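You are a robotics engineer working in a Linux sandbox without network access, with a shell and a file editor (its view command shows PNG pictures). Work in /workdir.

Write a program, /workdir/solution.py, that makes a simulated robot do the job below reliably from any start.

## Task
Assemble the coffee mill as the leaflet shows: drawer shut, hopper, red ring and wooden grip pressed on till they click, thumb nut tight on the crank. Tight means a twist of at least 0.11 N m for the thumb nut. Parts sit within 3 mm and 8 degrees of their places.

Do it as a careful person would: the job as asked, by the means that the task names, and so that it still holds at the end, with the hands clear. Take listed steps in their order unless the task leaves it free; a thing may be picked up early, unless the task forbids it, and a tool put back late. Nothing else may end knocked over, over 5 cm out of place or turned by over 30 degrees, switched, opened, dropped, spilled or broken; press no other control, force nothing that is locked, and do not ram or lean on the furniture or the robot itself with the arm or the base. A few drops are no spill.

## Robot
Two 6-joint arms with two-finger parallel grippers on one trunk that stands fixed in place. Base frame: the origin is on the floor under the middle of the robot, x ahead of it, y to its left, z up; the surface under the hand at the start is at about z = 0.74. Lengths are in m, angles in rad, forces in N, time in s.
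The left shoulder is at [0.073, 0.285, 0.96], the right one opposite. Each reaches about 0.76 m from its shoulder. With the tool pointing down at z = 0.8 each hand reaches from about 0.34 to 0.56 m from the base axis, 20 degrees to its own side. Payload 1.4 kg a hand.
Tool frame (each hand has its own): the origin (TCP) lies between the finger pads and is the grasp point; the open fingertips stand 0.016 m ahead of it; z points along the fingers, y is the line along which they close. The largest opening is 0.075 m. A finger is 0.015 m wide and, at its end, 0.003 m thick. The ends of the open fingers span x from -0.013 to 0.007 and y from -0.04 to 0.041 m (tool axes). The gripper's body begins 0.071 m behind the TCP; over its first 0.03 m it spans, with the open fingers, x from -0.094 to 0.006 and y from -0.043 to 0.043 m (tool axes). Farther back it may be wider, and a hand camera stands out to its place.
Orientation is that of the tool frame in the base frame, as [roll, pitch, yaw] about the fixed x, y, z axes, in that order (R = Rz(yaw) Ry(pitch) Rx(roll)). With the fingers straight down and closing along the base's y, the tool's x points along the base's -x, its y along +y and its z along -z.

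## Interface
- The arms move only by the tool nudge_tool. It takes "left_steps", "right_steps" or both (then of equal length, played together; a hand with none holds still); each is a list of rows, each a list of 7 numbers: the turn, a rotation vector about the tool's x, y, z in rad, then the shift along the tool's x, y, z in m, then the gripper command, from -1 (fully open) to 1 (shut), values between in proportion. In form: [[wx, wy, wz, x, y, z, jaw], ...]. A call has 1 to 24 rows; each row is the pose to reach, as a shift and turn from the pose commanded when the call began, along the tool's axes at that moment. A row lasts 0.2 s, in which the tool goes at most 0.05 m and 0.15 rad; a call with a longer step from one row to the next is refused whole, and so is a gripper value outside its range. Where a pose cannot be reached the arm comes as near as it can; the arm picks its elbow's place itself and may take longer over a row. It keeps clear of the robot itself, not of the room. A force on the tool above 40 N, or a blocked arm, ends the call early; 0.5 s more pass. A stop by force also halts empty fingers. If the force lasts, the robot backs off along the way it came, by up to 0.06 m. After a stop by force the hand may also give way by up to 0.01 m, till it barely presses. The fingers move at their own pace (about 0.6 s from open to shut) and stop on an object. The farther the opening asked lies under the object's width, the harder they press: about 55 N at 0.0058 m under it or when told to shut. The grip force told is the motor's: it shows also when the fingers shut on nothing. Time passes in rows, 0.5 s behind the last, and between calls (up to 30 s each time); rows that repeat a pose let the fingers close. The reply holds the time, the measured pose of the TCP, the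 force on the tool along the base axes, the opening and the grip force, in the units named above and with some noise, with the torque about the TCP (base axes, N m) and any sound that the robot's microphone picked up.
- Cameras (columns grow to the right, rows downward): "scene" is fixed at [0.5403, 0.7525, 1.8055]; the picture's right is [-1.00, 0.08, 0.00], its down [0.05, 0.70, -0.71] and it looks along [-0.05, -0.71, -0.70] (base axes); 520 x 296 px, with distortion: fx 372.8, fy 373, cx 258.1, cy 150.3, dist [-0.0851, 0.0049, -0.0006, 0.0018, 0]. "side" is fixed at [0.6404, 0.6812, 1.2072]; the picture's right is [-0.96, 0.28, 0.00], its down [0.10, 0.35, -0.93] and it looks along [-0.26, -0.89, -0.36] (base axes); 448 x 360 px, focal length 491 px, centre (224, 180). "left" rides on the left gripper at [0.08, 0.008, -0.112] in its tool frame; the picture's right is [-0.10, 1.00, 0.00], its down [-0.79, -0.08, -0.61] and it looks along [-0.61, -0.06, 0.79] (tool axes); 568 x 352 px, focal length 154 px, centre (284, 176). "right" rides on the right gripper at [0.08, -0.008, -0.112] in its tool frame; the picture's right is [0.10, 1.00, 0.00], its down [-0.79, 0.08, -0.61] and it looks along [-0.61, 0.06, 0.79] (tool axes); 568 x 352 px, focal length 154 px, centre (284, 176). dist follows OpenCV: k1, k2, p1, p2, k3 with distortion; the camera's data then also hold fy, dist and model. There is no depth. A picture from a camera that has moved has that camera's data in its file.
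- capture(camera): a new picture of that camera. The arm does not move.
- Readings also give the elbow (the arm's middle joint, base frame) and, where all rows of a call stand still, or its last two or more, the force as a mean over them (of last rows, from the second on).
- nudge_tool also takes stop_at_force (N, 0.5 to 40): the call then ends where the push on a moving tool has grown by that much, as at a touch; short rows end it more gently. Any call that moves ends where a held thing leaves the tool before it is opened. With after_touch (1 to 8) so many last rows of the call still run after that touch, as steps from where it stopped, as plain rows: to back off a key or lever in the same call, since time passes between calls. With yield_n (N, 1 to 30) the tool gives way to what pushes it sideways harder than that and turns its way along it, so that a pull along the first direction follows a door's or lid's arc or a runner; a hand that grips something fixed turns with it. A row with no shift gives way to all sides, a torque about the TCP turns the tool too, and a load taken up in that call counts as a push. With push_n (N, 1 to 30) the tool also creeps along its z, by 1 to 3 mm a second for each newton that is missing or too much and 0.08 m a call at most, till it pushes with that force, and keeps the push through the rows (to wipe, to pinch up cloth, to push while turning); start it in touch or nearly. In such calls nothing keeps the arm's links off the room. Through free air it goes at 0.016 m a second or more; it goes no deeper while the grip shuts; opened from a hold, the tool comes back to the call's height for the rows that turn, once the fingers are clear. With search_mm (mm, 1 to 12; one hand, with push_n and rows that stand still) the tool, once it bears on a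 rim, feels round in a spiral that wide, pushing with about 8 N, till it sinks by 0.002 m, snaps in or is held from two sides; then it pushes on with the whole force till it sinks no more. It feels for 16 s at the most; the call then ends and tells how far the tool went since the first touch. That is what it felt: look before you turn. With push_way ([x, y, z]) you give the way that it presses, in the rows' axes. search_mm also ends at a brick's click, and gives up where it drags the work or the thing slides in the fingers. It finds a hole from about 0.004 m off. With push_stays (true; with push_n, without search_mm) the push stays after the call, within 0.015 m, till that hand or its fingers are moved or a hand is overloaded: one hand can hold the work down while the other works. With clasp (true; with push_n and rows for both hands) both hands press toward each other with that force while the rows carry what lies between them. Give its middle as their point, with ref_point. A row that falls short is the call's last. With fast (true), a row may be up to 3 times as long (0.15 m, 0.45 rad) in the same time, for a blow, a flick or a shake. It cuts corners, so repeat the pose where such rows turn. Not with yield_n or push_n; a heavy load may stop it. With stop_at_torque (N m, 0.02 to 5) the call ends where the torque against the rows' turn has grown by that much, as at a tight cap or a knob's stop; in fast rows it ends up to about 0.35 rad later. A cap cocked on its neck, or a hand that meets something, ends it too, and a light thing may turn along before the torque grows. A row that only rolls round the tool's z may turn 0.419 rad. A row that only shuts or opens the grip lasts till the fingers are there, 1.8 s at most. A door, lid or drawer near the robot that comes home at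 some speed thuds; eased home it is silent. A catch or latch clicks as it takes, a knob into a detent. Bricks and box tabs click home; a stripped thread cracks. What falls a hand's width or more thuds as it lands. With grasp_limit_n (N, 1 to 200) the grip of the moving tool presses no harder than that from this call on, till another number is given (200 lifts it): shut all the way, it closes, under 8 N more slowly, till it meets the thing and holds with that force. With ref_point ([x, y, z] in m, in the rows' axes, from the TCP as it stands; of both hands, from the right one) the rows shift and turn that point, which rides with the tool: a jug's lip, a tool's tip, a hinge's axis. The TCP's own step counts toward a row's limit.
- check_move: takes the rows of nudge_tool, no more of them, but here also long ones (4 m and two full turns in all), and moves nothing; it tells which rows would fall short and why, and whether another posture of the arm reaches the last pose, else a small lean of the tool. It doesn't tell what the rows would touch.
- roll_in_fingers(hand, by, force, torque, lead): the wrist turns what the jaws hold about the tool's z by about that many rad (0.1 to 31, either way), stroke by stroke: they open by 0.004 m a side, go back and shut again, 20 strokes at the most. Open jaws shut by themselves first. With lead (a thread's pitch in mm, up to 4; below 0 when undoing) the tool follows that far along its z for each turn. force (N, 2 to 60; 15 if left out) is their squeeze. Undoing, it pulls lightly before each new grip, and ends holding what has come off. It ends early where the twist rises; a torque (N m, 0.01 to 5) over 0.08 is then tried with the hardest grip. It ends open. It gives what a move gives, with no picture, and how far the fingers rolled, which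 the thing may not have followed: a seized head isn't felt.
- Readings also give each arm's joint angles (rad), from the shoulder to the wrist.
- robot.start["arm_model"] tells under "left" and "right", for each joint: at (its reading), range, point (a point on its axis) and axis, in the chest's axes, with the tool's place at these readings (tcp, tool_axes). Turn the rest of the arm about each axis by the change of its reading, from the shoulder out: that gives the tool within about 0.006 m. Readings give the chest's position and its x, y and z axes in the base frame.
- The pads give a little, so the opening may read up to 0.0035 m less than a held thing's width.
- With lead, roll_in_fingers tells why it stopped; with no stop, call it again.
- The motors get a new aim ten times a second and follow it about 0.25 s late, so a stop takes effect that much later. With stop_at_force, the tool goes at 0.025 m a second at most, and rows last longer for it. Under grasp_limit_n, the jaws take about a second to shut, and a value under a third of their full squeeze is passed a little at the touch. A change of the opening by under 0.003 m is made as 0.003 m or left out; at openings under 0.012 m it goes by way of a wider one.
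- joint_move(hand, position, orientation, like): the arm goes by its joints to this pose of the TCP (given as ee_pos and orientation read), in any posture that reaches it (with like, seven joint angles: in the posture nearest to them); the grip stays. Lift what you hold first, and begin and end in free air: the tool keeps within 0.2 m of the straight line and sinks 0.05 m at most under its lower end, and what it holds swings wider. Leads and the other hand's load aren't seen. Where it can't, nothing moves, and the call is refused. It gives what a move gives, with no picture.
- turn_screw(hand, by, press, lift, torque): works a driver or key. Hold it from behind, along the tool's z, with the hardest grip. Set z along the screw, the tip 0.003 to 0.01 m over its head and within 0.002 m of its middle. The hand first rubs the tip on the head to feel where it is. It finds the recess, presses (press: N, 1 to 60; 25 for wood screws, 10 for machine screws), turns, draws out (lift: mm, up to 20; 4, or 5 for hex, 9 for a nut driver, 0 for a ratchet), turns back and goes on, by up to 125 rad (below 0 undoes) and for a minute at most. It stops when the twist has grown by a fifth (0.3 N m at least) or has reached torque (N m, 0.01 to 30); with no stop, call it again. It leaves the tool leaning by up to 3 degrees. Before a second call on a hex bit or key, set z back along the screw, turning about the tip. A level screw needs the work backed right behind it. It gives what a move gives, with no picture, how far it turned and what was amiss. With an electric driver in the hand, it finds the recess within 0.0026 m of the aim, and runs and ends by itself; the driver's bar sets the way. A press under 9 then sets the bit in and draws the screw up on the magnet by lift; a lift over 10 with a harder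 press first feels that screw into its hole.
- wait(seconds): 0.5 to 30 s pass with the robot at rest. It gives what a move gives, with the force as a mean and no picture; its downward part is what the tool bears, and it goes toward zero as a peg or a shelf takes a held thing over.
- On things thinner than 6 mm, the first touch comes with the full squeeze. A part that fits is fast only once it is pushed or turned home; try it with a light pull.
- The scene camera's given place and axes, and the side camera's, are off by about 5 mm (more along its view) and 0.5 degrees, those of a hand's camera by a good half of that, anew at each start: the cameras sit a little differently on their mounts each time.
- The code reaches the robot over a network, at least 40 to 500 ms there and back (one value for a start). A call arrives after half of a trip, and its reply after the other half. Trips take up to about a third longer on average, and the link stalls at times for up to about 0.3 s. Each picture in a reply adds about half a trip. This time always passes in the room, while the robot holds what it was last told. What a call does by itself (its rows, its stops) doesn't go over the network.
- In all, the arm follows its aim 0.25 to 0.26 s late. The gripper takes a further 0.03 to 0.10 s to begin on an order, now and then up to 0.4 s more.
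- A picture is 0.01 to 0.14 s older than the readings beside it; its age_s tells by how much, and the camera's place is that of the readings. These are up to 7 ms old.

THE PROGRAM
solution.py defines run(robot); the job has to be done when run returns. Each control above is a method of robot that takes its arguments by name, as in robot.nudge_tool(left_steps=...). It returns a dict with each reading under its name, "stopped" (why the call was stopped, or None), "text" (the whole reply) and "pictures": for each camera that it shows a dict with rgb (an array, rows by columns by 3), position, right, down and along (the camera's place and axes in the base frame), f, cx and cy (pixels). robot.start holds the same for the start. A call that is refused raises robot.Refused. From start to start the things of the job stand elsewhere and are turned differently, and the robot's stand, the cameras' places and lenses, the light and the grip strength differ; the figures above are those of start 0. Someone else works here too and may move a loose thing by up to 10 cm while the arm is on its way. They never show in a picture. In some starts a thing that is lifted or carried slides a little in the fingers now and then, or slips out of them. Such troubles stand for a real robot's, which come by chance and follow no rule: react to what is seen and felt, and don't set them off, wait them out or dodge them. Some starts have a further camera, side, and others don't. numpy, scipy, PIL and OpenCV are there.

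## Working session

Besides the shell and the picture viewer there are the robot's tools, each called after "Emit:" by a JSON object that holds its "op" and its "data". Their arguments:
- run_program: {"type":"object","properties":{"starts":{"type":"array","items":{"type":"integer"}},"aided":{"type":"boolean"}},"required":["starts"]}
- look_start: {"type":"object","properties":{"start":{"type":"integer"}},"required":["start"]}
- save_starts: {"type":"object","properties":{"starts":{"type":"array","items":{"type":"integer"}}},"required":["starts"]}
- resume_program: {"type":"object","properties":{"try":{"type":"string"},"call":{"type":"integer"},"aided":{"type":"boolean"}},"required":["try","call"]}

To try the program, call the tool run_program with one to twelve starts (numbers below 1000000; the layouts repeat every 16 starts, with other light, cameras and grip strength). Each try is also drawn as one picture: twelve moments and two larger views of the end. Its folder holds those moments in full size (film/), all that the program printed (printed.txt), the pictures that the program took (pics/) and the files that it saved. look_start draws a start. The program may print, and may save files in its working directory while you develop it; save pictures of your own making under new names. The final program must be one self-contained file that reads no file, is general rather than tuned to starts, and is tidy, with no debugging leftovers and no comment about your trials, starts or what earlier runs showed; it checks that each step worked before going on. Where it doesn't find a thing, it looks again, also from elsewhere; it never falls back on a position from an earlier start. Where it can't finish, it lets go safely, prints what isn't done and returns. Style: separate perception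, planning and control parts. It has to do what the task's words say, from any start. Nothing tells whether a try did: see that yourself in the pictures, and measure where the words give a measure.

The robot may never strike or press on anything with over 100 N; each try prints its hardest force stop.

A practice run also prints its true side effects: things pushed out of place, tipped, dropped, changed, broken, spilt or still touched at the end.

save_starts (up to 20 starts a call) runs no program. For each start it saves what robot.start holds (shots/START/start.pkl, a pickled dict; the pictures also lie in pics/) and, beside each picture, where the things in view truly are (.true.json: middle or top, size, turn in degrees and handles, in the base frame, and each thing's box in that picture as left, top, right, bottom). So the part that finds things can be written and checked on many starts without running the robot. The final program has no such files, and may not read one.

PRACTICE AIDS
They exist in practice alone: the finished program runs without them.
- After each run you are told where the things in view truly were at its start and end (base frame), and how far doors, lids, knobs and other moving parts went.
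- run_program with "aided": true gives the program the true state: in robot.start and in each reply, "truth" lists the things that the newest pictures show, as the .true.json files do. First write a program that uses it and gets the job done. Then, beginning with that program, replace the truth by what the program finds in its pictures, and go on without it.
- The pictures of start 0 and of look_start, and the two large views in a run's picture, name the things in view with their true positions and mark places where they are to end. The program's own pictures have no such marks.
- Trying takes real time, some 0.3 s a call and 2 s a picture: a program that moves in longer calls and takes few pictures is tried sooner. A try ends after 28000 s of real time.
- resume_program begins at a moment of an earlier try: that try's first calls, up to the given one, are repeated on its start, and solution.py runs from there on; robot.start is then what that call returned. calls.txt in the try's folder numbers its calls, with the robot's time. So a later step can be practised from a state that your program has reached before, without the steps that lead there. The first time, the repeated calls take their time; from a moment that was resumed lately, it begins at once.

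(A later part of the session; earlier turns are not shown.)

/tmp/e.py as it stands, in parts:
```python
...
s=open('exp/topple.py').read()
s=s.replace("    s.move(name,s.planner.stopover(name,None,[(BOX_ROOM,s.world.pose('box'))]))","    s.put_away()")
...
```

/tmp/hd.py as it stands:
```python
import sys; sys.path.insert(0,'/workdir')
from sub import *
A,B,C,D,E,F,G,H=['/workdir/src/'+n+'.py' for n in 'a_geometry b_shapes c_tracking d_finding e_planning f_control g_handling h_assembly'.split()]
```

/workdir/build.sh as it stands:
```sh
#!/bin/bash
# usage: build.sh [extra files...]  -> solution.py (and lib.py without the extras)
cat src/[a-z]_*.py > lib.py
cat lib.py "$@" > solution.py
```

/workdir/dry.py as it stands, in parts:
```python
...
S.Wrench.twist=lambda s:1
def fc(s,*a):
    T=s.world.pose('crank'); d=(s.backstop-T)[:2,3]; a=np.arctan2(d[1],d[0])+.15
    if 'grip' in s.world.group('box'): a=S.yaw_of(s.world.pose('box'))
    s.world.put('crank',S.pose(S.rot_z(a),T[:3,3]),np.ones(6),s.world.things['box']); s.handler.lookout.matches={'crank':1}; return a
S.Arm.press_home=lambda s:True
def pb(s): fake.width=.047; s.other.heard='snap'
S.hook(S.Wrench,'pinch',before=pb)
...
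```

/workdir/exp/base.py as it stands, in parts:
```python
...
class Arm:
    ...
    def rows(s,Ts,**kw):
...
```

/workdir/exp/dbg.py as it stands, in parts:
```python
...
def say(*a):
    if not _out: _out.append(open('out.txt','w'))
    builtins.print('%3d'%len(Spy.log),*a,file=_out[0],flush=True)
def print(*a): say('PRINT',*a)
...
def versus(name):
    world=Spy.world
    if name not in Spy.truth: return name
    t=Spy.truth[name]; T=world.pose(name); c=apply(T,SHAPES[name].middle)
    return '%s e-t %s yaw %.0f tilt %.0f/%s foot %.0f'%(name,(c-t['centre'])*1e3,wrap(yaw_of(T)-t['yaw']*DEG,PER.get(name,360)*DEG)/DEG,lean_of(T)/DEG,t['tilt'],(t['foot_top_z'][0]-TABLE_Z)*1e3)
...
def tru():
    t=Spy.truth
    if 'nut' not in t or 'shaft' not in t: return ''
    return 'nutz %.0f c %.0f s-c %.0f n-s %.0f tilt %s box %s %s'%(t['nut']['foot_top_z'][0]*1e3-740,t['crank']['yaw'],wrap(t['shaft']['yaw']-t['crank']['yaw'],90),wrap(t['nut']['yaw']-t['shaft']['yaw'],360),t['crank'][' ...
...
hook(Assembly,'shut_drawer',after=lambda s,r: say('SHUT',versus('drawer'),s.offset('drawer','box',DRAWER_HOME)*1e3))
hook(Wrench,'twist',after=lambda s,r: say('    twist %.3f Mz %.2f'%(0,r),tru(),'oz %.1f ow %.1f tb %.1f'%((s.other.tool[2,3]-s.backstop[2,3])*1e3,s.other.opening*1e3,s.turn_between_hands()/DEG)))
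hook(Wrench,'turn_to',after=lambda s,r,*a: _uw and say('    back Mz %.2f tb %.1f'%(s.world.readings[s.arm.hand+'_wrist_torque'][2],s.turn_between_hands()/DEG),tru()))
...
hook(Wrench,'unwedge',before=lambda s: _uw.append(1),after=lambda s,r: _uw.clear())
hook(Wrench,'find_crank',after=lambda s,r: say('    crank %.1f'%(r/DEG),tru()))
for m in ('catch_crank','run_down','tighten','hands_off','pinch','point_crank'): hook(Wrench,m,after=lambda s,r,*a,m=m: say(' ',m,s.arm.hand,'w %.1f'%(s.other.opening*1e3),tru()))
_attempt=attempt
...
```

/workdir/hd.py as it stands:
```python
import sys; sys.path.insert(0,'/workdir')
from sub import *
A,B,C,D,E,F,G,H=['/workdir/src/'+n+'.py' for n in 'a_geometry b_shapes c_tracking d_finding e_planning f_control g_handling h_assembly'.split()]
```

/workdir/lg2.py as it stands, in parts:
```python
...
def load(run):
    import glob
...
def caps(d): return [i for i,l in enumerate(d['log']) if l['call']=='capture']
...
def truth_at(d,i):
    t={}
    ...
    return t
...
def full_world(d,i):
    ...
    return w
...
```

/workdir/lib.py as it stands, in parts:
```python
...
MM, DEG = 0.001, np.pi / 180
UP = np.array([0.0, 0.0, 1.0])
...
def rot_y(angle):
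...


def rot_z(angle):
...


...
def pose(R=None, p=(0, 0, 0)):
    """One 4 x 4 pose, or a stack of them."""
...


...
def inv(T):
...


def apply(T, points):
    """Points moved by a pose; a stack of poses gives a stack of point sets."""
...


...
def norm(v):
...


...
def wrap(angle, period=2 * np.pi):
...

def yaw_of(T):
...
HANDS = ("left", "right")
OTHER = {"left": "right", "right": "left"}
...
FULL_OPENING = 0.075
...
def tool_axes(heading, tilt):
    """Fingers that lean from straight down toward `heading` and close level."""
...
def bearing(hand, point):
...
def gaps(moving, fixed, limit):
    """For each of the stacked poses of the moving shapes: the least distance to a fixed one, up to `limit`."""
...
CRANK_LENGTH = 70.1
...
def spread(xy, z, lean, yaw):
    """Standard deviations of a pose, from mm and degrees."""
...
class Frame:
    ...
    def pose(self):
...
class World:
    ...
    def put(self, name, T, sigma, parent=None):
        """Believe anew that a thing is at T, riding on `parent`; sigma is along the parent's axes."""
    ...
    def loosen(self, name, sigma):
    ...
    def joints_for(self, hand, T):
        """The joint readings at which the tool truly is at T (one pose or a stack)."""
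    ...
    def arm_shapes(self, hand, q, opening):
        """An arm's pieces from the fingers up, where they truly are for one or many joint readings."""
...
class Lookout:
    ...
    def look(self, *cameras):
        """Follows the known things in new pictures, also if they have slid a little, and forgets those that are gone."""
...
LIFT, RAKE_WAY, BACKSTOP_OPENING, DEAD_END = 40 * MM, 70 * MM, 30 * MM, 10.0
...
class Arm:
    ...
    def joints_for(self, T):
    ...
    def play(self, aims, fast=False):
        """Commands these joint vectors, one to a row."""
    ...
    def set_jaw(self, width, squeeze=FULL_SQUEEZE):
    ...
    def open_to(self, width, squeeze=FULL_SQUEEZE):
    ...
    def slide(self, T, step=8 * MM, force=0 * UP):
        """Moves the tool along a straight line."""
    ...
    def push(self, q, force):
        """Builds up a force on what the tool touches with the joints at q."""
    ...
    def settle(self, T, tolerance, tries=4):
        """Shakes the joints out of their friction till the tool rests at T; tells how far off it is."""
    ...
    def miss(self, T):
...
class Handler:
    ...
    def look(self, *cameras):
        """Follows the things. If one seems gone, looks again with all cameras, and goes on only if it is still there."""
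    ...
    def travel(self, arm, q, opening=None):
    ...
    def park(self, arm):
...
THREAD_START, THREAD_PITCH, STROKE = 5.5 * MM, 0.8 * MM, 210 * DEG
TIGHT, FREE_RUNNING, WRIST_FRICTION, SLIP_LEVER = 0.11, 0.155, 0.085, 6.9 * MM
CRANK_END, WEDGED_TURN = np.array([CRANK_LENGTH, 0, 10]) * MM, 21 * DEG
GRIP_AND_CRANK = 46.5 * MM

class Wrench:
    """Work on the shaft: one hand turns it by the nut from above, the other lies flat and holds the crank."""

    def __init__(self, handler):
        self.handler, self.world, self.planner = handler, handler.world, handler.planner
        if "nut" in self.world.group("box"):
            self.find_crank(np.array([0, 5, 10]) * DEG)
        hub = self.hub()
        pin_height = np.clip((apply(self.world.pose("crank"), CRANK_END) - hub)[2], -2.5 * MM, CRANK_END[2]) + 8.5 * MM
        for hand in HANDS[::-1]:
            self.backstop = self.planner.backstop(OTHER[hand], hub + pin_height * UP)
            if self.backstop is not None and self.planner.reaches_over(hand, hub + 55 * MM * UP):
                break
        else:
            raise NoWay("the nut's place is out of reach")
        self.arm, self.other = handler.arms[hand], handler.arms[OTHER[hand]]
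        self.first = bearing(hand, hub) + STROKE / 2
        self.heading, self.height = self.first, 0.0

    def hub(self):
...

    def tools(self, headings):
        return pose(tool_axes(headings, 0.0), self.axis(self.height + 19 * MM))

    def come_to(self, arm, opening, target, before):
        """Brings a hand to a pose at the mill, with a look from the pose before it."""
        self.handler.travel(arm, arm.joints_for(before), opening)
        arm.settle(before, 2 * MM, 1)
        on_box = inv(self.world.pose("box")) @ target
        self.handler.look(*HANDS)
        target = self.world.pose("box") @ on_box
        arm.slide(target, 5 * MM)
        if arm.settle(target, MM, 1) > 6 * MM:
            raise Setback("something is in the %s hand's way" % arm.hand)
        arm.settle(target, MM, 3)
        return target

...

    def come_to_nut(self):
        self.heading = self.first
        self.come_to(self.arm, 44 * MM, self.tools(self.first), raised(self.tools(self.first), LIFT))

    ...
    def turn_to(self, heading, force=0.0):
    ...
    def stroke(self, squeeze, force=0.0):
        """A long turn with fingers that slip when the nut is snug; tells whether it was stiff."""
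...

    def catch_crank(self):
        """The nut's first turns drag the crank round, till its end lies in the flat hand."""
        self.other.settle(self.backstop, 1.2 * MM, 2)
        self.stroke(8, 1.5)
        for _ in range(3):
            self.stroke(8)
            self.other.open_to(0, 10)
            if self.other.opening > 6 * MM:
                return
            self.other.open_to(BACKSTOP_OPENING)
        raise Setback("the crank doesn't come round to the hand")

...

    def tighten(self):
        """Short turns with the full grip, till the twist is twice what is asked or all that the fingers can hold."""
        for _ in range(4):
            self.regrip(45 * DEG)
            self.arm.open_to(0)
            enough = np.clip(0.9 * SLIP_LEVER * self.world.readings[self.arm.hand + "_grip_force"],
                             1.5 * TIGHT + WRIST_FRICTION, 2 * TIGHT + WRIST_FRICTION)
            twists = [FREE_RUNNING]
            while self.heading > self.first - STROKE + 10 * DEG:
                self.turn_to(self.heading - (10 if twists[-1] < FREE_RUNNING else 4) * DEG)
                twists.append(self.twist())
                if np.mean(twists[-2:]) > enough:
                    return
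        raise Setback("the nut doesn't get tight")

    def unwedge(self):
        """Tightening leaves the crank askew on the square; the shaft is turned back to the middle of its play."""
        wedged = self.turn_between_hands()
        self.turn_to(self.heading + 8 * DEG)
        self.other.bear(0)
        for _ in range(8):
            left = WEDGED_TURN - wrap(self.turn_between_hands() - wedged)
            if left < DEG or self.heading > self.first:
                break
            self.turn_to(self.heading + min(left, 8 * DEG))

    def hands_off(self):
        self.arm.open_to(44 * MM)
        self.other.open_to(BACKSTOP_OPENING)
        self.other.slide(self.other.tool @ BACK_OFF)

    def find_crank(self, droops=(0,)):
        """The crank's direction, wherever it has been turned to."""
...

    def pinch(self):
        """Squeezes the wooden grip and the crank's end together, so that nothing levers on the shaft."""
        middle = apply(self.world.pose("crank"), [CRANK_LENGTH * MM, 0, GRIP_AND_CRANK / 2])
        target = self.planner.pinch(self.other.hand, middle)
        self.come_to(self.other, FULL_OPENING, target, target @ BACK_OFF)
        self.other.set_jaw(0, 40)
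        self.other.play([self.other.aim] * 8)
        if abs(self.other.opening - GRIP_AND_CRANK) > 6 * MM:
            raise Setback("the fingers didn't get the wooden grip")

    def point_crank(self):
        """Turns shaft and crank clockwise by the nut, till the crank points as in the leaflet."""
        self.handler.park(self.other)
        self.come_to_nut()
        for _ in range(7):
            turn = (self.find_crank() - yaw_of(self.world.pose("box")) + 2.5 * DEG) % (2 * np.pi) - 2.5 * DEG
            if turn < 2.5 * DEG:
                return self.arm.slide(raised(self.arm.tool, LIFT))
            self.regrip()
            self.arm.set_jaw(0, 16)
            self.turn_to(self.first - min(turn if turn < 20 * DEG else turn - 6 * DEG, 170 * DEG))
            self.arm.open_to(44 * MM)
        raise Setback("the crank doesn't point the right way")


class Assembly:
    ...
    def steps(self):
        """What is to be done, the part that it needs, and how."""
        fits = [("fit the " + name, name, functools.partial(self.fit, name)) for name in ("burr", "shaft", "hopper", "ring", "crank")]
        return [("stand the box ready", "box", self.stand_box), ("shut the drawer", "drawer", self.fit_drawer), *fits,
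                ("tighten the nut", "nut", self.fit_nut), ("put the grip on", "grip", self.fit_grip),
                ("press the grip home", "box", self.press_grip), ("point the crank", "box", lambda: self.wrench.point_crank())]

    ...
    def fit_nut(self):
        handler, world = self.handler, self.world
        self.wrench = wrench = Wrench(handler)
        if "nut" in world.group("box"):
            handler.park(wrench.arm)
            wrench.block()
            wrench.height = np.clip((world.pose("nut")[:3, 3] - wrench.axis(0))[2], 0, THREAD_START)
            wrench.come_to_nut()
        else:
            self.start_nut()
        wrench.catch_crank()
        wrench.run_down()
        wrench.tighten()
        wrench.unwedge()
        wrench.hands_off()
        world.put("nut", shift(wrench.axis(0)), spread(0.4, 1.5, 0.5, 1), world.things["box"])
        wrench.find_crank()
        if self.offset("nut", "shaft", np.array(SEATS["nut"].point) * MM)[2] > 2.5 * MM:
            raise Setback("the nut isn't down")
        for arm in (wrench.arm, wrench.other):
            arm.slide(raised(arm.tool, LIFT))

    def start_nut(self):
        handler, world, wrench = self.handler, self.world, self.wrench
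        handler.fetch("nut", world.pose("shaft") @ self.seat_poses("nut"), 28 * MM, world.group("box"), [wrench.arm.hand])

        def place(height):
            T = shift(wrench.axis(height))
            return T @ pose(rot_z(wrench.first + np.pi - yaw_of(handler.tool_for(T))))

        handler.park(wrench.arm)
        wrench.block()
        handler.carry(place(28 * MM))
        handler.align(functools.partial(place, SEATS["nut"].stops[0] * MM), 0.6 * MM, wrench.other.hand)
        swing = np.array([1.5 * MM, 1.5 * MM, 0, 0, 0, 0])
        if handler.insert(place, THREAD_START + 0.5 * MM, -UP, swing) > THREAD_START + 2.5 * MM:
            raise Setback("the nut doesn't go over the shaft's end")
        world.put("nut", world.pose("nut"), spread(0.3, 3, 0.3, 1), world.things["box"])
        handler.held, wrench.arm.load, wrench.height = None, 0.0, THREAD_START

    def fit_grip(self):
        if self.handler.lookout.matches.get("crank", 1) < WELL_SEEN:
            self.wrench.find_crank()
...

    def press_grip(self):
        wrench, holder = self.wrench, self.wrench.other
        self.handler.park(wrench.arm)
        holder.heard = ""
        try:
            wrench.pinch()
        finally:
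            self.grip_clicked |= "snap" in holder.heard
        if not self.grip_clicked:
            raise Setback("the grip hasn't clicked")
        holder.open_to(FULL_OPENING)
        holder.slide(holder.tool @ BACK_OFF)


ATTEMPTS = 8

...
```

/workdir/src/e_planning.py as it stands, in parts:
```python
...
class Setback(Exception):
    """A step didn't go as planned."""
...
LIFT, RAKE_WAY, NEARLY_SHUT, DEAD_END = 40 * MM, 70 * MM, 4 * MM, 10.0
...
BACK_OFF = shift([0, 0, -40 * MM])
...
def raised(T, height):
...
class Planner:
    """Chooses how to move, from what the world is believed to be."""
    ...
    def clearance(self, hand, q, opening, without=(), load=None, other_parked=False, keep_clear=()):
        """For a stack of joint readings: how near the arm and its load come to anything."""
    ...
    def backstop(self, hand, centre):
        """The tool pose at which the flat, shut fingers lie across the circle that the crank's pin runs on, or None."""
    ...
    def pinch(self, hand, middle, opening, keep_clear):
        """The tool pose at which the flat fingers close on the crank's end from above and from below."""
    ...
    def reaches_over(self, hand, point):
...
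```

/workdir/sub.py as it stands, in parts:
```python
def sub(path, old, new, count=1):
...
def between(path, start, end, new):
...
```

```bash
cd /workdir && cat > ed.py <<'EOF'
from hd import *
between(H,'CRANK_END, WEDGED_TURN','class Wrench','''CRANK_AND_PIN, CRANK_AND_GRIP = 23.5 * MM, 46.5 * MM
DROOPS, WEDGED_TURN = np.array([0, 5, 10]) * DEG, 21 * DEG


''')
sub(H,'self.find_crank(np.array([0, 5, 10]) * DEG)','self.find_crank(DROOPS)')
sub(H,'pin_height = np.clip((apply(self.world.pose("crank"), CRANK_END) - hub)[2], -2.5 * MM, CRANK_END[2]) + 8.5 * MM',
 'pin_height = np.clip((self.crank_end(18 * MM) - hub)[2], 6 * MM, 12 * MM)')
sub(H,'''    def tools(self, headings):''','''    def crank_end(self, height):
        return apply(self.world.pose("crank"), [CRANK_LENGTH * MM, 0, height])

    def crank_is_at_hand(self):
        return norm((self.crank_end(0) - self.backstop[:3, 3])[:2]) < 45 * MM

    def tools(self, headings):''')
between(H,'    def come_to(','    def come_to_nut(','''    def come_to(self, arm, opening, target, before, name="box"):
        """Brings a hand to a pose at a part of the mill, with a look from the pose before it."""
        self.handler.travel(arm, arm.joints_for(before), opening)
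        arm.settle(before, 2 * MM, 1)
        on_part = inv(self.world.pose(name)) @ target
        self.handler.look(*HANDS)
        target = self.world.pose(name) @ on_part
        arm.slide(target, 5 * MM)
        if arm.settle(target, MM, 1) > 6 * MM:
            raise Setback("something is in the %s hand's way" % arm.hand)
        arm.settle(target, MM, 3)

    def block(self):
        self.come_to(self.other, NEARLY_SHUT, self.backstop, raised(self.backstop, LIFT))

''')
between(H,'    def catch_crank(','    def tighten(','''    def pinch(self, thickness, squeeze, keep_clear=()):
        """Takes the crank's end between the flat fingers."""
        opening = min(thickness + 28 * MM, FULL_OPENING)
        target = self.planner.pinch(self.other.hand, self.crank_end(thickness / 2), opening, keep_clear)
        self.world.loosen("crank", spread(0, 0, 0, 2))
        self.come_to(self.other, opening, target, target @ BACK_OFF, "crank")
        self.other.set_jaw(0, squeeze)
        self.other.play([self.other.aim] * 8)
        if abs(self.other.opening - thickness) > 6 * MM:
            raise Setback("the fingers didn't get the crank's end")

    def catch_crank(self):
        """The turning nut drags the crank round to the flat hand, which then takes hold of it."""
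        for count in range(7):
            if count:
                self.stroke(8)
            self.find_crank(DROOPS)
            if self.crank_is_at_hand():
                break
        else:
            raise Setback("the crank doesn't come round to the hand")
        if self.other.miss(self.backstop) < 20 * MM:
            self.other.slide(self.other.tool @ BACK_OFF)
        turning = raised(self.tools(self.first - np.linspace(0, STROKE, 10)), (self.crank_end(0) - self.hub())[2])
        sweep = [piece for q in self.arm.joints_for(turning) for piece in self.world.arm_shapes(self.arm.hand, q, 36 * MM)]
        self.pinch(CRANK_AND_PIN, 20, sweep)

    def run_down(self):
        """Screws the nut down. As it lifts the drooping crank, the hand on its end keeps it straight on the square."""
        self.other.push(self.other.q, -UP)
        stiff_strokes = 0
        for _ in range(16):
            stiff_strokes = stiff_strokes + 1 if self.stroke(24) else stiff_strokes / 2
            if self.other.opening < CRANK_AND_PIN / 3:
                raise Setback("the crank has left the hand")
            if stiff_strokes > 1.2:
                return
        raise Setback("the nut doesn't come to a seat")

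''')
sub(H,'''        self.arm.open_to(44 * MM)
        self.other.open_to(BACKSTOP_OPENING)
        self.other.slide(self.other.tool @ BACK_OFF)
''','''        self.other.open_to(self.other.opening + 26 * MM)
        self.other.slide(self.other.tool @ BACK_OFF)
''')
sub(H,'def hands_off(','def let_go_of_crank(')
sub(H,'''            self.turn_to(self.heading + min(left, 8 * DEG))
''','''            self.turn_to(self.heading + min(left, 8 * DEG))
        self.arm.open_to(44 * MM)
''')
sub(H,'wrench.hands_off()','wrench.let_go_of_crank()')
between(H,'''    def pinch(self):''','    def point_crank(','')
sub(H,'''            wrench.block()
            wrench.height''','''            if not wrench.crank_is_at_hand():
                wrench.block()
            wrench.height''')
sub(H,'''        handler.held, wrench.arm.load, wrench.height = None, 0.0, THREAD_START
''','''        handler.held, wrench.arm.load, wrench.height = None, 0.0, THREAD_START
        wrench.stroke(8, 1.5)
        wrench.stroke(8)
''')
between(H,'    def press_grip(','ATTEMPTS =','''    def press_grip(self):
        """Squeezes the wooden grip and the crank's end together, so that nothing levers on the shaft."""
        wrench = self.wrench
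        self.handler.park(wrench.arm)
        wrench.other.heard = ""
        try:
            wrench.pinch(CRANK_AND_GRIP, 40)
        finally:
            self.grip_clicked |= "snap" in wrench.other.heard
        if not self.grip_clicked:
            raise Setback("the grip hasn't clicked")
        wrench.let_go_of_crank()


''')
sub('exp/dbg.py',"after=lambda s,r: say('    crank %.1f'%(r/DEG),tru())","after=lambda s,r,*a: say('    crank %.1f'%(r/DEG),tru(),versus('crank'))")
sub('exp/dbg.py',"'hands_off'","'let_go_of_crank'")
sub('exp/dbg.py',"s.backstop[2,3])*1e3","s.hub()[2])*1e3")
sub('dry.py',"def pb(s): fake.width=.047;","def pb(s,t,*a): fake.width=t;")
sub('dry.py',"a=np.arctan2(d[1],d[0])+.15","a=np.arctan2(d[1],d[0])+(.2 if s.other.hand=='left' else .37)")
sub('dry.py',"def fc(s,*a):","def fc(s,dr=(0,)):")
sub('dry.py',"S.pose(S.rot_z(a),T[:3,3])","S.pose(S.rot_z(a)@S.rot_y(dr[-1]),T[:3,3])")
EOF
python ed.py; ./build.sh exp/dbg.py; cat > t25.py <<'EOF'
import sys,glob,time
from lg2 import *
for f in sorted(glob.glob('runs/02[167]*'))[::2]:
    d=load(f[5:]); m=d['marks'].get('tighten the nut')
    if not m: continue
    w=full_world(d,[i for i in caps(d) if i<m['call']][-1]); P=Planner.__new__(Planner); P.world=w; hub=apply(w.pose('shaft'),[0,0,.1015]); o=[]; t0=time.time()
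    c0=yaw_of(w.pose('crank'))
    for h in HANDS:
        T=P.backstop(h,hub+.006*UP); ok=P.reaches_over(OTHER[h],hub+.055*UP)
        if T is None or not ok: continue
        v=T[:3,3]-hub; a0=np.arctan2(v[1],v[0]); o.append('%s dir %.0f/%.0f:'%(h,a0/DEG,np.arccos(-T[2,2])/DEG))
        tl=pose(tool_axes(bearing(OTHER[h],hub)+np.linspace(-1,1,10)*STROKE/2,0.),hub+(.029+.0045-.013)*UP)
        sw=[p for q in w.joints_for(OTHER[h],tl) for p in w.arm_shapes(OTHER[h],q,.036)]
        for da in (-30,0,12 if h=='left' else 21,32):
            w.put('crank',pose(rot_z(a0+da*DEG)@rot_y(10*DEG),hub+.001*UP),np.ones(6),w.things['box'])
            try: p=P.pinch(h,apply(w.pose('crank'),[.08,0,.0117]),.0515,sw)
            except NoWay: o.append('none'); continue
            q=w.joints_for(h,p[None]); o.append('[t%.0f a%.0f g%.0f c%.0f]'%(np.arccos(-p[2,2])/DEG,wrap(np.arctan2(-p[1,2],-p[0,2])-a0-da*DEG)/DEG,gaps(w.arm_shapes(h,q,.0515),sw,.05)[0]*1e3,P.clearance(h,q,.0515,['crank','nut'],other_parked=True)[0]*1e3))
        break
    print(f[5:],'%.0f'%(c0/DEG),*o,'%.0fs'%(time.time()-t0))
EOF
timeout 550 python t25.py
```

```text
021_start0 -106 left dir 74/70: [t77 a60 g14 c17] [t74 a30 g15 c18] [t74 a15 g17 c19] [t68 a-15 g11 c16] 1s
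021_start2 163 left dir 74/78: [t71 a45 g12 c17] [t71 a15 g13 c23] [t71 a15 g16 c21] [t74 a-15 g16 c15] 1s
021_start6 -150 right dir -74/78: [t77 a15 g19 c22] [t77 a-15 g18 c22] [t74 a-30 g16 c18] [t77 a-45 g17 c17] 1s
026_start14 -91 right dir -74/74: [t71 a15 g12 c20] [t74 a-30 g15 c18] [t74 a-45 g14 c16] [t71 a-30 g14 c18] 1s
026_start3 -16 left dir 74/78: [t74 a45 g15 c17] [t74 a15 g15 c22] [t71 a0 g14 c25] [t74 a-15 g16 c11] 1s
027_start1 -168 left dir 74/70: [t77 a60 g14 c17] [t71 a30 g13 c19] [t68 a0 g11 c27] [t71 a-15 g13 c15] 1s
027_start28 43 right dir -74/74: [t71 a15 g13 c22] [t71 a-15 g14 c23] [t77 a-45 g17 c16] [t77 a-60 g14 c18] 1s
027_start30 -168 left dir 74/78: [t74 a45 g15 c16] [t71 a15 g13 c23] [t71 a0 g14 c25] [t71 a-15 g14 c16] 1s
027_start32 -105 left dir 74/74: [t77 a60 g15 c18] [t74 a30 g15 c19] [t74 a15 g18 c20] [t71 a-15 g13 c17] 1s
027_start34 135 left dir 74/78: [t71 a45 g11 c17] [t71 a15 g14 c23] [t71 a15 g16 c21] [t74 a-15 g16 c14] 1s
027_start36 -151 left dir 59/66: [t77 a75 g12 c23] [t71 a45 g12 c17] [t71 a30 g12 c19] [t68 a-0 g12 c26] 1s
```

```bash
cd /workdir && export OMP_NUM_THREADS=1 && (timeout 500 python dry.py 6 & timeout 500 python dry.py 4; wait) && grep -v twist v/dry6.txt | tail -16 | cut -c1-140 && tail -3 v/dry4.txt && grep -c Setback v/dry4.txt v/dry6.txt
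```

```text
208   tighten left w 23.5 
209     back Mz 0.00 tb -103.3 
211     back Mz 0.00 tb -95.3 
212     back Mz 0.00 tb -90.3 
215   let_go_of_crank left w 49.5 
217 PICK grip right cost 0.0 tilt 12 width 30 from [ 563. -362.] goal [342.5  19.3 909.6] yaw -98
224   lifted w 29.8 grip
229   aligned [-0. -0. -0.] grip box
231   inserted left -1.5 grip
234 SEATED grip match -1.00 [-27.  -64.7 169.6]
239   pinch left w 46.5 
241   let_go_of_crank left w 72.5 
246   point_crank left w 72.5 
247 PRINT The mill is assembled.
247 VERDICT 
247 cpu 38.249913717
260 PRINT The mill is assembled.
260 VERDICT 
260 cpu 39.236300467
v/dry4.txt:0
v/dry6.txt:0
```

Emit:
{"op": "run_program", "data": {"starts": [28,29,33,22], "aided": true}}

```text
start 28: the program ran to its end; ended at 1233 s after 548 calls; force stops 0; side effects: none; picture: runs/029_start28/film.png
truly, at the start (base frame, m): mill box middle [0.53, -0.34, 0.788], turned -60.0 degrees; grounds drawer middle [0.63, 0.026, 0.762], turned 85.0 degrees; ring burr middle [0.509, 0.126, 0.75], turned -28.0 degrees; burr shaft middle [0.621, 0.165, 0.807], turned -88.0 degrees; crank middle [0.325, -0.099, 0.752], turned 2.0 degrees; bean hopper middle [0.491, -0.039, 0.77], turned 78.0 degrees; grind ring middle [0.459, -0.16, 0.747], turned 145.0 degrees; thumb nut middle [0.616, -0.162, 0.749], turned 66.0 degrees; wooden grip middle [0.713, -0.134, 0.758], turned -159.0 degrees
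truly, at the end (base frame, m): mill box middle [0.302, 0.025, 0.788], turned 105.0 degrees; grounds drawer middle [0.321, 0.031, 0.772], turned 105.0 degrees; ring burr middle [0.302, 0.025, 0.834], turned -75.0 degrees; burr shaft middle [0.301, 0.026, 0.86], turned -89.0 degrees; crank middle [0.292, 0.059, 0.912], turned 106.0 degrees; bean hopper middle [0.302, 0.025, 0.855], turned 105.0 degrees; grind ring middle [0.301, 0.026, 0.893], turned -123.0 degrees; thumb nut middle [0.301, 0.026, 0.92], turned -27.0 degrees; wooden grip middle [0.282, 0.094, 0.927], turned 38.0 degrees; shaft block middle [0.615, 0.166, 0.751], turned -88.0 degrees

start 29: the program ran to its end; ended at 1363 s after 574 calls; force stops 0; side effects: none; picture: runs/029_start29/film.png
truly, at the start (base frame, m): mill box middle [0.519, 0.11, 0.788], turned 169.0 degrees; grounds drawer middle [0.34, 0.264, 0.762], turned 46.0 degrees; ring burr middle [0.583, 0.235, 0.75], turned -73.0 degrees; burr shaft middle [0.637, 0.408, 0.807], turned -95.0 degrees; crank middle [0.377, 0.119, 0.752], turned -138.0 degrees; bean hopper middle [0.668, 0.123, 0.77], turned 104.0 degrees; grind ring middle [0.643, -0.056, 0.747], turned -44.0 degrees; thumb nut middle [0.507, -0.069, 0.749], turned -52.0 degrees; wooden grip middle [0.361, 0.035, 0.758], turned -39.0 degrees; shaft block middle [0.637, 0.408, 0.751], turned -95.0 degrees
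truly, at the end (base frame, m): mill box middle [0.304, -0.056, 0.788], turned 60.0 degrees; grounds drawer middle [0.322, -0.066, 0.772], turned 60.0 degrees; ring burr middle [0.304, -0.055, 0.834], turned -120.0 degrees; burr shaft middle [0.304, -0.056, 0.86], turned 136.0 degrees; crank middle [0.321, -0.025, 0.912], turned 61.0 degrees; bean hopper middle [0.304, -0.056, 0.855], turned -120.0 degrees; grind ring middle [0.304, -0.055, 0.893], turned -128.0 degrees; thumb nut middle [0.304, -0.055, 0.92], turned -80.0 degrees; wooden grip middle [0.338, 0.006, 0.928], turned -127.0 degrees; shaft block middle [0.635, 0.406, 0.751], turned -95.0 degrees

start 33: the program ran to its end; ended at 1310 s after 593 calls; force stops 0; side effects: none; picture: runs/029_start33/film.png
truly, at the start (base frame, m): mill box middle [0.549, 0.094, 0.788], turned 108.0 degrees; grounds drawer middle [0.624, 0.373, 0.762], turned -154.0 degrees; ring burr middle [0.397, 0.391, 0.75], turned -4.0 degrees; burr shaft middle [0.503, 0.229, 0.807], turned -124.0 degrees; crank middle [0.545, -0.169, 0.752], turned -102.0 degrees; bean hopper middle [0.399, 0.238, 0.77], turned -175.0 degrees; grind ring middle [0.682, 0.218, 0.747], turned -58.0 degrees; thumb nut middle [0.497, -0.124, 0.749], turned 78.0 degrees; wooden grip middle [0.367, 0.121, 0.758], turned 4.0 degrees; shaft block middle [0.503, 0.229, 0.751], turned -124.0 degrees
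truly, at the end (base frame, m): mill box middle [0.303, 0.001, 0.788], turned 45.0 degrees; grounds drawer middle [0.318, -0.013, 0.772], turned 45.0 degrees; ring burr middle [0.303, 0.001, 0.834], turned -134.0 degrees; burr shaft middle [0.303, 0.002, 0.86], turned 31.0 degrees; crank middle [0.327, 0.027, 0.912], turned 45.0 degrees; bean hopper middle [0.303, 0.001, 0.855], turned 45.0 degrees; grind ring middle [0.303, 0.002, 0.893], turned 138.0 degrees; thumb nut middle [0.303, 0.002, 0.92], turned 27.0 degrees; wooden grip middle [0.352, 0.052, 0.927], turned -39.0 degrees; shaft block middle [0.501, 0.229, 0.751], turned -124.0 degrees

start 22: the program ran to its end; ended at 1418 s after 564 calls; force stops 0; side effects: none; picture: runs/029_start22/film.png
truly, at the start (base frame, m): mill box middle [0.517, -0.078, 0.788], turned -88.0 degrees; grounds drawer middle [0.46, 0.073, 0.762], turned 75.0 degrees; ring burr middle [0.652, 0.258, 0.75], turned -145.0 degrees; burr shaft middle [0.657, 0.11, 0.807], turned -107.0 degrees; crank middle [0.361, -0.063, 0.752], turned -76.0 degrees; bean hopper middle [0.609, -0.22, 0.77], turned 109.0 degrees; grind ring middle [0.323, -0.196, 0.747], turned 166.0 degrees; thumb nut middle [0.483, -0.33, 0.749], turned -76.0 degrees; wooden grip middle [0.563, -0.362, 0.758], turned -155.0 degrees
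truly, at the end (base frame, m): mill box middle [0.306, 0.079, 0.788], turned 166.0 degrees; grounds drawer middle [0.311, 0.099, 0.772], turned 166.0 degrees; ring burr middle [0.307, 0.079, 0.834], turned 166.0 degrees; burr shaft middle [0.305, 0.079, 0.86], turned 164.0 degrees; crank middle [0.273, 0.087, 0.912], turned 166.0 degrees; bean hopper middle [0.306, 0.079, 0.855], turned -14.0 degrees; grind ring middle [0.305, 0.079, 0.893], turned 136.0 degrees; thumb nut middle [0.305, 0.079, 0.919], turned -48.0 degrees; wooden grip middle [0.238, 0.096, 0.928], turned 115.0 degrees; shaft block middle [0.656, 0.11, 0.751], turned -107.0 degrees
```

```bash
cd /workdir; cat > n.sh <<'EOF'
#!/bin/bash
# nut stage, compact
for d in runs/$1; do echo "== $d"; sed -n '/inserted.*nut/,$p' $d/out.txt | grep -v " look \|wall\|aligned\|lifted" | sed 's/twist 0.000 //; s/box \[[^]]*\] [-0-9.]*//; s/crank e-t.*yaw/yaw/; s/  */ /g' | cut -c1-${W:-100}; done
EOF
chmod +x n.sh; ./n.sh '029_start29'; ./n.sh '029_start22'
```

```text
== runs/029_start29
435 inserted left 5.4 nut e-t [-1.5 1.8 0.2] yaw 0 tilt 0/0 foot 175
436 Mz 0.03 nutz 174 c 85 s-c -1 n-s -44 tilt 10 oz 7.5 ow 3.6 tb 46.8
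439 Mz 0.06 nutz 174 c 84 s-c -1 n-s 109 tilt 10 oz 7.5 ow 3.6 tb 47.0
442 crank 83.7 nutz 174 c 84 s-c -1 n-s 109 tilt 10 yaw -0 tilt 10/10 foot 147
451 pinch right w 24.3 nutz 174 c 84 s-c 0 n-s 108 tilt 9 
451 catch_crank right w 24.3 nutz 174 c 84 s-c 0 n-s 108 tilt 9 
453 Mz 0.05 nutz 173 c 84 s-c 0 n-s -101 tilt 9 oz 1.1 ow 24.3 tb 33.6
455 Mz 0.02 nutz 173 c 84 s-c 0 n-s 49 tilt 9 oz 1.1 ow 24.3 tb 33.4
457 Mz 0.06 nutz 172 c 84 s-c 0 n-s -159 tilt 9 oz 1.0 ow 24.3 tb 33.5
459 Mz 0.07 nutz 172 c 83 s-c 0 n-s -7 tilt 9 oz 1.0 ow 24.3 tb 33.6
462 Mz 0.09 nutz 171 c 82 s-c 0 n-s 146 tilt 8 oz 2.5 ow 24.3 tb 34.9
464 Mz 0.10 nutz 171 c 82 s-c 0 n-s -58 tilt 6 oz 4.9 ow 24.3 tb 35.5
467 Mz 0.12 nutz 171 c 81 s-c 0 n-s 94 tilt 4 oz 7.2 ow 24.1 tb 36.6
469 Mz 0.13 nutz 170 c 81 s-c 0 n-s -102 tilt 2 oz 9.1 ow 24.1 tb 37.0
471 Mz 0.15 nutz 170 c 79 s-c -15 n-s 128 tilt 1 oz 10.6 ow 23.9 tb 39.0
473 Mz 0.18 nutz 170 c 79 s-c -17 n-s 129 tilt 1 oz 10.4 ow 23.9 tb 39.8
475 Mz 0.12 nutz 170 c 79 s-c -18 n-s 129 tilt 1 oz 10.4 ow 23.9 tb 39.6
477 Mz 0.21 nutz 170 c 78 s-c -17 n-s 128 tilt 1 oz 10.2 ow 23.9 tb 40.1
478 run_down right w 23.9 nutz 170 c 79 s-c -18 n-s 129 tilt 1 
481 Mz 0.33 nutz 170 c 79 s-c -18 n-s 128 tilt 1 oz 10.2 ow 23.9 tb -158.9
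482 Mz 0.30 nutz 170 c 78 s-c -19 n-s 128 tilt 1 oz 10.0 ow 24.1 tb -162.5
482 tighten right w 24.1 nutz 170 c 78 s-c -19 n-s 128 tilt 1 
483 back Mz -0.03 tb -157.3 nutz 170 c 79 s-c -19 n-s 132 tilt 1 
485 back Mz -0.10 tb -149.4 nutz 170 c 80 s-c -18 n-s 138 tilt 1 
486 back Mz -0.03 tb -141.3 nutz 170 c 80 s-c -16 n-s 144 tilt 1 
489 let_go_of_crank right w 50.0 nutz 170 c 80 s-c -16 n-s 144 tilt 1 
491 crank 79.6 nutz 170 c 80 s-c -16 n-s 144 tilt 1 yaw -0 tilt 1/1 foot 159
493 PICK grip right cost 1.1 tilt -6 width 30 from [359.2 37.5] goal [ 450. -150. 740.] yaw -90
515 PICK grip right cost 0.0 tilt 12 width 30 from [ 449.8 -149.5] goal [315.1 15.5 909.6] yaw -70
539 inserted left 1.3 grip e-t [-2.1 1.8 0.2] yaw -0 tilt 1/1 foot 170
544 SEATED grip e-t [-2.4 1.7 -0. ] yaw -0 tilt 1/1 foot 171 match 1.00 [ 66.9 22.6 170.6]
553 >> heard: snap
553 pinch right w 46.7 nutz 170 c 79 s-c -16 n-s 145 tilt 1 
555 let_go_of_crank right w 72.8 nutz 170 c 79 s-c -15 n-s 144 tilt 1 
566 crank 78.4 nutz 170 c 79 s-c -15 n-s 144 tilt 1 yaw -1 tilt 0/1 foot 159
571 crank 60.7 nutz 170 c 61 s-c -15 n-s 144 tilt 0 yaw -0 tilt 0/0 foot 159
572 point_crank right w 72.8 nutz 170 c 61 s-c -15 n-s 144 tilt 0 
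574 PRINT The mill is assembled.
574 VERDICT dr 0,-21,10/0/0 bu 1,1,84/0/0 sh 0,0,58/-14/0 ho 0,0,84/0/0 ri 1,1,146/0/0 cr 35,1,159/1
== runs/029_start22
407 inserted left 5.3 nut e-t [-4.4 -0.1 0.7] yaw 0 tilt 0/0 foot 175
408 Mz 0.02 nutz 175 c 33 s-c 0 n-s 120 tilt 9 oz 4.1 ow 4.0 tb 107.7
411 Mz 0.03 nutz 174 c -57 s-c -1 n-s 1 tilt 9 oz 3.7 ow 4.0 tb 107.8
414 crank -56.8 nutz 174 c -57 s-c 0 n-s 1 tilt 10 yaw 0 tilt 9/10 foot 148
423 pinch left w 24.8 nutz 174 c -57 s-c 0 n-s 2 tilt 8 
423 catch_crank left w 24.8 nutz 174 c -57 s-c 0 n-s 2 tilt 8 
425 Mz 0.04 nutz 174 c -57 s-c -1 n-s 153 tilt 8 oz 0.9 ow 24.5 tb 91.9
427 Mz 0.04 nutz 173 c -57 s-c -1 n-s -55 tilt 8 oz 0.8 ow 24.5 tb 91.9
430 Mz 0.04 nutz 173 c -57 s-c -1 n-s 98 tilt 8 oz 0.5 ow 24.5 tb 91.8
433 Mz 0.03 nutz 173 c -57 s-c 0 n-s -111 tilt 8 oz 0.3 ow 24.5 tb 92.0
435 Mz 0.08 nutz 172 c -57 s-c 0 n-s 41 tilt 9 oz 0.1 ow 24.5 tb 91.7
437 Mz 0.07 nutz 172 c -57 s-c 0 n-s -169 tilt 8 oz 0.9 ow 24.5 tb 92.5
439 Mz 0.13 nutz 171 c -57 s-c -1 n-s -3 tilt 6 oz 2.9 ow 24.8 tb 92.9
441 Mz 0.20 nutz 171 c -58 s-c 0 n-s 149 tilt 4 oz 5.5 ow 24.8 tb 93.2
443 Mz 0.17 nutz 170 c -58 s-c -1 n-s -44 tilt 2 oz 7.5 ow 24.8 tb 93.3
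444 run_down left w 24.8 nutz 170 c -58 s-c 0 n-s -45 tilt 2 
449 Mz 0.10 nutz 170 c -58 s-c 0 n-s -47 tilt 2 oz 7.9 ow 24.8 tb -106.4
450 Mz 0.09 nutz 170 c -58 s-c 0 n-s -57 tilt 2 oz 8.0 ow 24.8 tb -116.7
451 Mz 0.09 nutz 170 c -58 s-c 0 n-s -68 tilt 2 oz 8.3 ow 24.8 tb 233.4
452 Mz 0.09 nutz 170 c -58 s-c 0 n-s -77 tilt 2 oz 8.5 ow 24.8 tb 223.7
453 Mz 0.05 nutz 170 c -58 s-c 0 n-s -87 tilt 2 oz 8.5 ow 24.8 tb 213.7
454 Mz 0.09 nutz 170 c -58 s-c 0 n-s -98 tilt 2 oz 8.7 ow 24.8 tb 203.6
455 Mz 0.09 nutz 170 c -58 s-c -1 n-s -107 tilt 1 oz 8.7 ow 24.8 tb 193.3
456 Mz 0.06 nutz 170 c -58 s-c 0 n-s -118 tilt 1 oz 8.8 ow 24.8 tb 183.3
457 Mz 0.08 nutz 170 c -57 s-c -1 n-s -128 tilt 1 oz 8.9 ow 24.8 tb 173.4
458 Mz 0.06 nutz 170 c -57 s-c -1 n-s -138 tilt 1 oz 9.0 ow 24.8 tb 163.3
459 Mz 0.04 nutz 170 c -57 s-c -1 n-s -148 tilt 1 oz 9.0 ow 24.8 tb 153.0
460 Mz 0.05 nutz 170 c -57 s-c -1 n-s -158 tilt 1 oz 9.2 ow 24.8 tb 143.3
461 Mz 0.06 nutz 170 c -57 s-c -1 n-s -168 tilt 1 oz 9.4 ow 24.8 tb 133.4
462 Mz 0.09 nutz 170 c -57 s-c -1 n-s -178 tilt 1 oz 9.6 ow 24.5 tb 123.4
463 Mz 0.04 nutz 170 c -57 s-c -1 n-s 172 tilt 0 oz 9.9 ow 24.5 tb 113.4
464 Mz 0.06 nutz 170 c -57 s-c -1 n-s 162 tilt 0 oz 10.0 ow 24.5 tb 103.4
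465 Mz 0.10 nutz 170 c -57 s-c -1 n-s 152 tilt 0 oz 10.3 ow 24.5 tb 94.0
471 Mz 0.11 nutz 170 c -57 s-c -2 n-s 151 tilt 0 oz 10.2 ow 24.5 tb -106.5
472 Mz 0.19 nutz 170 c -58 s-c -1 n-s 143 tilt 0 oz 10.2 ow 24.5 tb -115.9
473 Mz 0.22 nutz 170 c -58 s-c -1 n-s 141 tilt 0 oz 10.2 ow 24.5 tb -119.3
474 Mz 0.24 nutz 170 c -58 s-c -1 n-s 138 tilt 0 oz 10.2 ow 24.5 tb 237.1
475 Mz 0.27 nutz 170 c -59 s-c -1 n-s 136 tilt 0 oz 10.3 ow 24.5 tb 234.2
476 Mz 0.28 nutz 170 c -59 s-c -1 n-s 136 tilt 0 oz 10.3 ow 24.5 tb 230.7
477 Mz 0.37 nutz 170 c -60 s-c -1 n-s 136 tilt 0 oz 10.4 ow 24.5 tb 227.6
477 tighten left w 24.5 nutz 170 c -60 s-c -1 n-s 136 tilt 0 
478 back Mz -0.12 tb 229.2 nutz 170 c -56 s-c -2 n-s 136 tilt 0 
480 back Mz -0.16 tb 235.2 nutz 170 c -55 s-c -1 n-s 142 tilt 0 
481 back Mz -0.13 tb -116.7 nutz 170 c -54 s-c -2 n-s 150 tilt 0 
482 back Mz -0.08 tb -111.0 nutz 170 c -54 s-c -2 n-s 156 tilt 0 
485 let_go_of_crank left w 50.8 nutz 170 c -54 s-c -2 n-s 156 tilt 0 
487 crank -53.8 nutz 170 c -54 s-c -2 n-s 156 tilt 0 yaw 0 tilt 1/0 foot 159
489 PICK grip right cost 0.0 tilt 13 width 30 from [ 559.6 -362.9] goal [343.2 21.7 909. ] yaw 51
521 inserted left 1.1 grip e-t [-4.4 -0.4 0.7] yaw -0 tilt 1/1 foot 170
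526 SEATED grip e-t [-4.3 -0.2 -0.4] yaw 0 tilt 1/1 foot 170 match 0.95 [-54.8 45. 169.9]
536 >> heard: snap
536 pinch left w 46.8 nutz 170 c -54 s-c -1 n-s 155 tilt 1 
538 let_go_of_crank left w 73.1 nutz 170 c -54 s-c -1 n-s 155 tilt 1 
549 crank -53.6 nutz 170 c -54 s-c -1 n-s 155 tilt 1 yaw 0 tilt 1/1 foot 159
555 crank -179.9 nutz 170 c 180 s-c -1 n-s 147 tilt 0 yaw 0 tilt 0/0 foot 160
562 crank 165.8 nutz 170 c 166 s-c -2 n-s 148 tilt 0 yaw -0 tilt 1/0 foot 160
563 point_crank left w 73.1 nutz 170 c 166 s-c -2 n-s 148 tilt 0 
564 PRINT The mill is assembled.
564 VERDICT dr -0,-21,10/0/0 bu -1,-0,84/0/0 sh 1,0,58/-2/0 ho 0,0,84/0/0 ri 1,0,146/0/0 cr 34,0,160
```

```bash
cd /workdir; cat > t27.py <<'EOF'
import sys,re,glob
from lg2 import *
def series(r):
    d=load(r); txt=open('runs/'+r+'/out.txt').read()
    m=re.findall(r'(\d+) +inserted.*nut',txt); e=re.findall(r'(\d+) +tighten \w+ w',txt)
    if not m or not e: return None
    a=int(m[-1]); h=re.findall(r'PICK nut (\w+)',txt)[-1]; rows=[]; th=0; prev=None
    for c in range(a-1,len(d['log'])):
        rep=d['log'][c]['reply']
        if h+'_wrist_torque' not in rep: continue
        t=truth_at(d,c); ns=t['nut']['yaw']-t['shaft']['yaw']
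        if prev is not None: th+=(prev-ns+40)%360-40
        prev=ns; n=t['nut']
        rows.append([c+1,th,n['foot_top_z'][0]*1e3-740,n['foot_top_z'][1]*1e3-740,n['centre'][2]*1e3-740,rep[h+'_wrist_torque'][2],wrap(t['shaft']['yaw']-t['crank']['yaw'],90),t['crank']['tilt'],ns%360,t['shaft']['foot_top_z'][0]*1e3-740,t['shaft']['foot_top_z'][1]*1e3-740,rep[h+'_grip_force']])
    return np.array(rows),int(e[-1])
if __name__=='__main__':
  for g in sys.argv[1:]:
    for f in sorted(glob.glob('runs/'+g)):
        s=series(f[5:])
        if s is None: continue
        R,e=s; i=np.flatnonzero(R[:,0]<=e)[-1]; use=R[1:i+1]; use=use[use[:,1]>100]
        z=use[:,2:5]+use[:,1:2]*.8/360; lo=z.max(0)-.5; hi=z.min(0)+.5
        print('%-12s ns0 %3d stop th %4d ns %3d (%2d) end th %4d s-c %3d/%3d z0'%(f[5:],R[0,8],R[i,1],R[i,8],R[i,8]%90,R[-1,1],R[i,6],R[-1,6]),' '.join('%.2f-%.2f'%p for p in zip(lo,hi)),'zstop %.2f'%(((lo+hi)/2-[0,19,9.5]).mean()-R[i,1]*.8/360))
EOF
python t27.py '02[1679]*'; python - <<'EOF'
from lg2 import *
d=load('029_start22'); t=truth_at(d,len(d['log'])-1)
for n in ('nut','shaft','crank'): print(t[n])
EOF
```

```text
021_start0   ns0 309 stop th 2426 ns  43 (43) end th 2426 s-c -20/-20 z0 174.89-174.74 193.90-193.90 184.28-184.28 zstop 169.44
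021_start10  ns0  38 stop th 2426 ns 132 (42) end th 2426 s-c -23/-18 z0 174.89-174.67 193.89-193.92 184.47-184.31 zstop 169.47
021_start2   ns0 105 stop th 2362 ns 263 (83) end th 2362 s-c -15/-15 z0 174.75-174.60 193.76-193.80 184.26-184.36 zstop 169.50
021_start4   ns0 166 stop th 2409 ns 277 ( 7) end th 2407 s-c -16/-15 z0 174.85-174.73 193.86-193.85 184.29-184.29 zstop 169.46
021_start6   ns0 330 stop th 2425 ns  65 (65) end th 2424 s-c -38/-22 z0 174.82-174.78 193.89-193.78 184.42-184.32 zstop 169.45
021_start7   ns0 232 stop th 2425 ns 327 (57) end th 2425 s-c -25/-18 z0 174.89-174.70 193.89-193.86 184.47-184.38 zstop 169.48
026_start14  ns0 230 stop th 2400 ns 350 (80) end th 2401 s-c -13/-13 z0 174.84-174.66 193.88-193.97 184.48-184.43 zstop 169.54
026_start15  ns0 199 stop th 2160 ns 199 (19) end th 2160 s-c -19/-17 z0 174.51-174.73 193.82-193.89 184.30-184.30 zstop 169.96
026_start3   ns0 121 stop th 2160 ns 121 (31) end th 2159 s-c -19/-18 z0 174.70-174.70 193.98-193.86 184.30-184.30 zstop 170.01
026_start8   ns0 240 stop th 2418 ns 342 (72) end th 2417 s-c -22/-21 z0 174.87-174.76 193.87-193.91 184.34-184.34 zstop 169.47
027_start1   ns0 340 stop th 2160 ns 340 (70) end th 2160 s-c -18/-17 z0 174.65-174.87 193.96-193.94 184.30-184.30 zstop 170.04
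027_start11  ns0 344 stop th 2158 ns 346 (76) end th 2158 s-c -18/-17 z0 174.65-174.87 193.95-194.03 184.30-184.30 zstop 170.05
027_start28  ns0  50 stop th 2425 ns 145 (55) end th 2425 s-c -22/-20 z0 174.77-174.67 193.98-193.89 184.21-184.34 zstop 169.42
027_start29  ns0 131 stop th 2420 ns 231 (51) end th 2418 s-c -16/-15 z0 174.88-174.72 193.88-193.82 184.20-184.28 zstop 169.42
027_start30  ns0 329 stop th 2161 ns 328 (58) end th 2161 s-c -23/-20 z0 174.64-174.73 193.99-193.95 184.30-184.28 zstop 170.01
027_start31  ns0 257 stop th 2158 ns 259 (79) end th 2159 s-c -18/-16 z0 174.51-174.74 193.82-193.89 184.30-184.30 zstop 169.96
027_start32  ns0 306 stop th 2399 ns  67 (67) end th 2400 s-c -14/-14 z0 174.83-174.73 193.90-193.81 184.47-184.27 zstop 169.50
027_start33  ns0 340 stop th 2420 ns  80 (80) end th 2420 s-c -23/-21 z0 174.88-174.73 193.88-193.87 184.88-184.41 zstop 169.56
027_start34  ns0 132 stop th 2419 ns 233 (53) end th 2419 s-c -28/-27 z0 174.88-174.70 193.88-193.84 184.46-184.32 zstop 169.47
027_start35  ns0 284 stop th 2160 ns 284 (14) end th 2159 s-c -19/-19 z0 174.49-174.72 193.80-193.87 184.30-184.30 zstop 169.95
027_start36  ns0 163 stop th 2160 ns 163 (73) end th 2160 s-c -18/-17 z0 174.62-174.85 193.93-193.93 184.30-184.30 zstop 170.02
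027_start37  ns0 277 stop th 2421 ns  16 (16) end th 2421 s-c -20/-19 z0 174.88-174.69 193.88-193.80 184.47-184.26 zstop 169.45
029_start22  ns0 136 stop th 2160 ns 136 (46) end th 2148 s-c  -1/ -2 z0 174.65-174.72 193.93-193.95 184.30-184.30 zstop 170.01
029_start28  ns0  46 stop th 2161 ns  45 (45) end th 2144 s-c -19/-15 z0 174.67-174.90 193.99-193.94 184.30-184.44 zstop 170.07
029_start29  ns0 128 stop th 2160 ns 128 (38) end th 2144 s-c -19/-15 z0 174.58-174.66 193.88-194.01 184.30-184.34 zstop 170.00
029_start33  ns0 339 stop th 2160 ns 339 (69) end th 2143 s-c -18/-14 z0 174.65-174.83 193.91-193.90 184.30-184.36 zstop 170.02
{'name': 'thumb nut', 'centre': [0.305, 0.079, 0.919], 'size': [0.023, 0.023, 0.019], 'yaw': -48.0, 'tilt': 0, 'foot_top_z': [0.91, 0.929]}
{'name': 'burr shaft', 'centre': [0.305, 0.079, 0.86], 'size': [0.025, 0.025, 0.124], 'yaw': 164.0, 'tilt': 0, 'foot_top_z': [0.798, 0.922]}
{'name': 'crank', 'centre': [0.273, 0.087, 0.912], 'size': [0.088, 0.019, 0.024], 'yaw': 166.0, 'tilt': 0, 'foot_top_z': [0.9, 0.924]}
```

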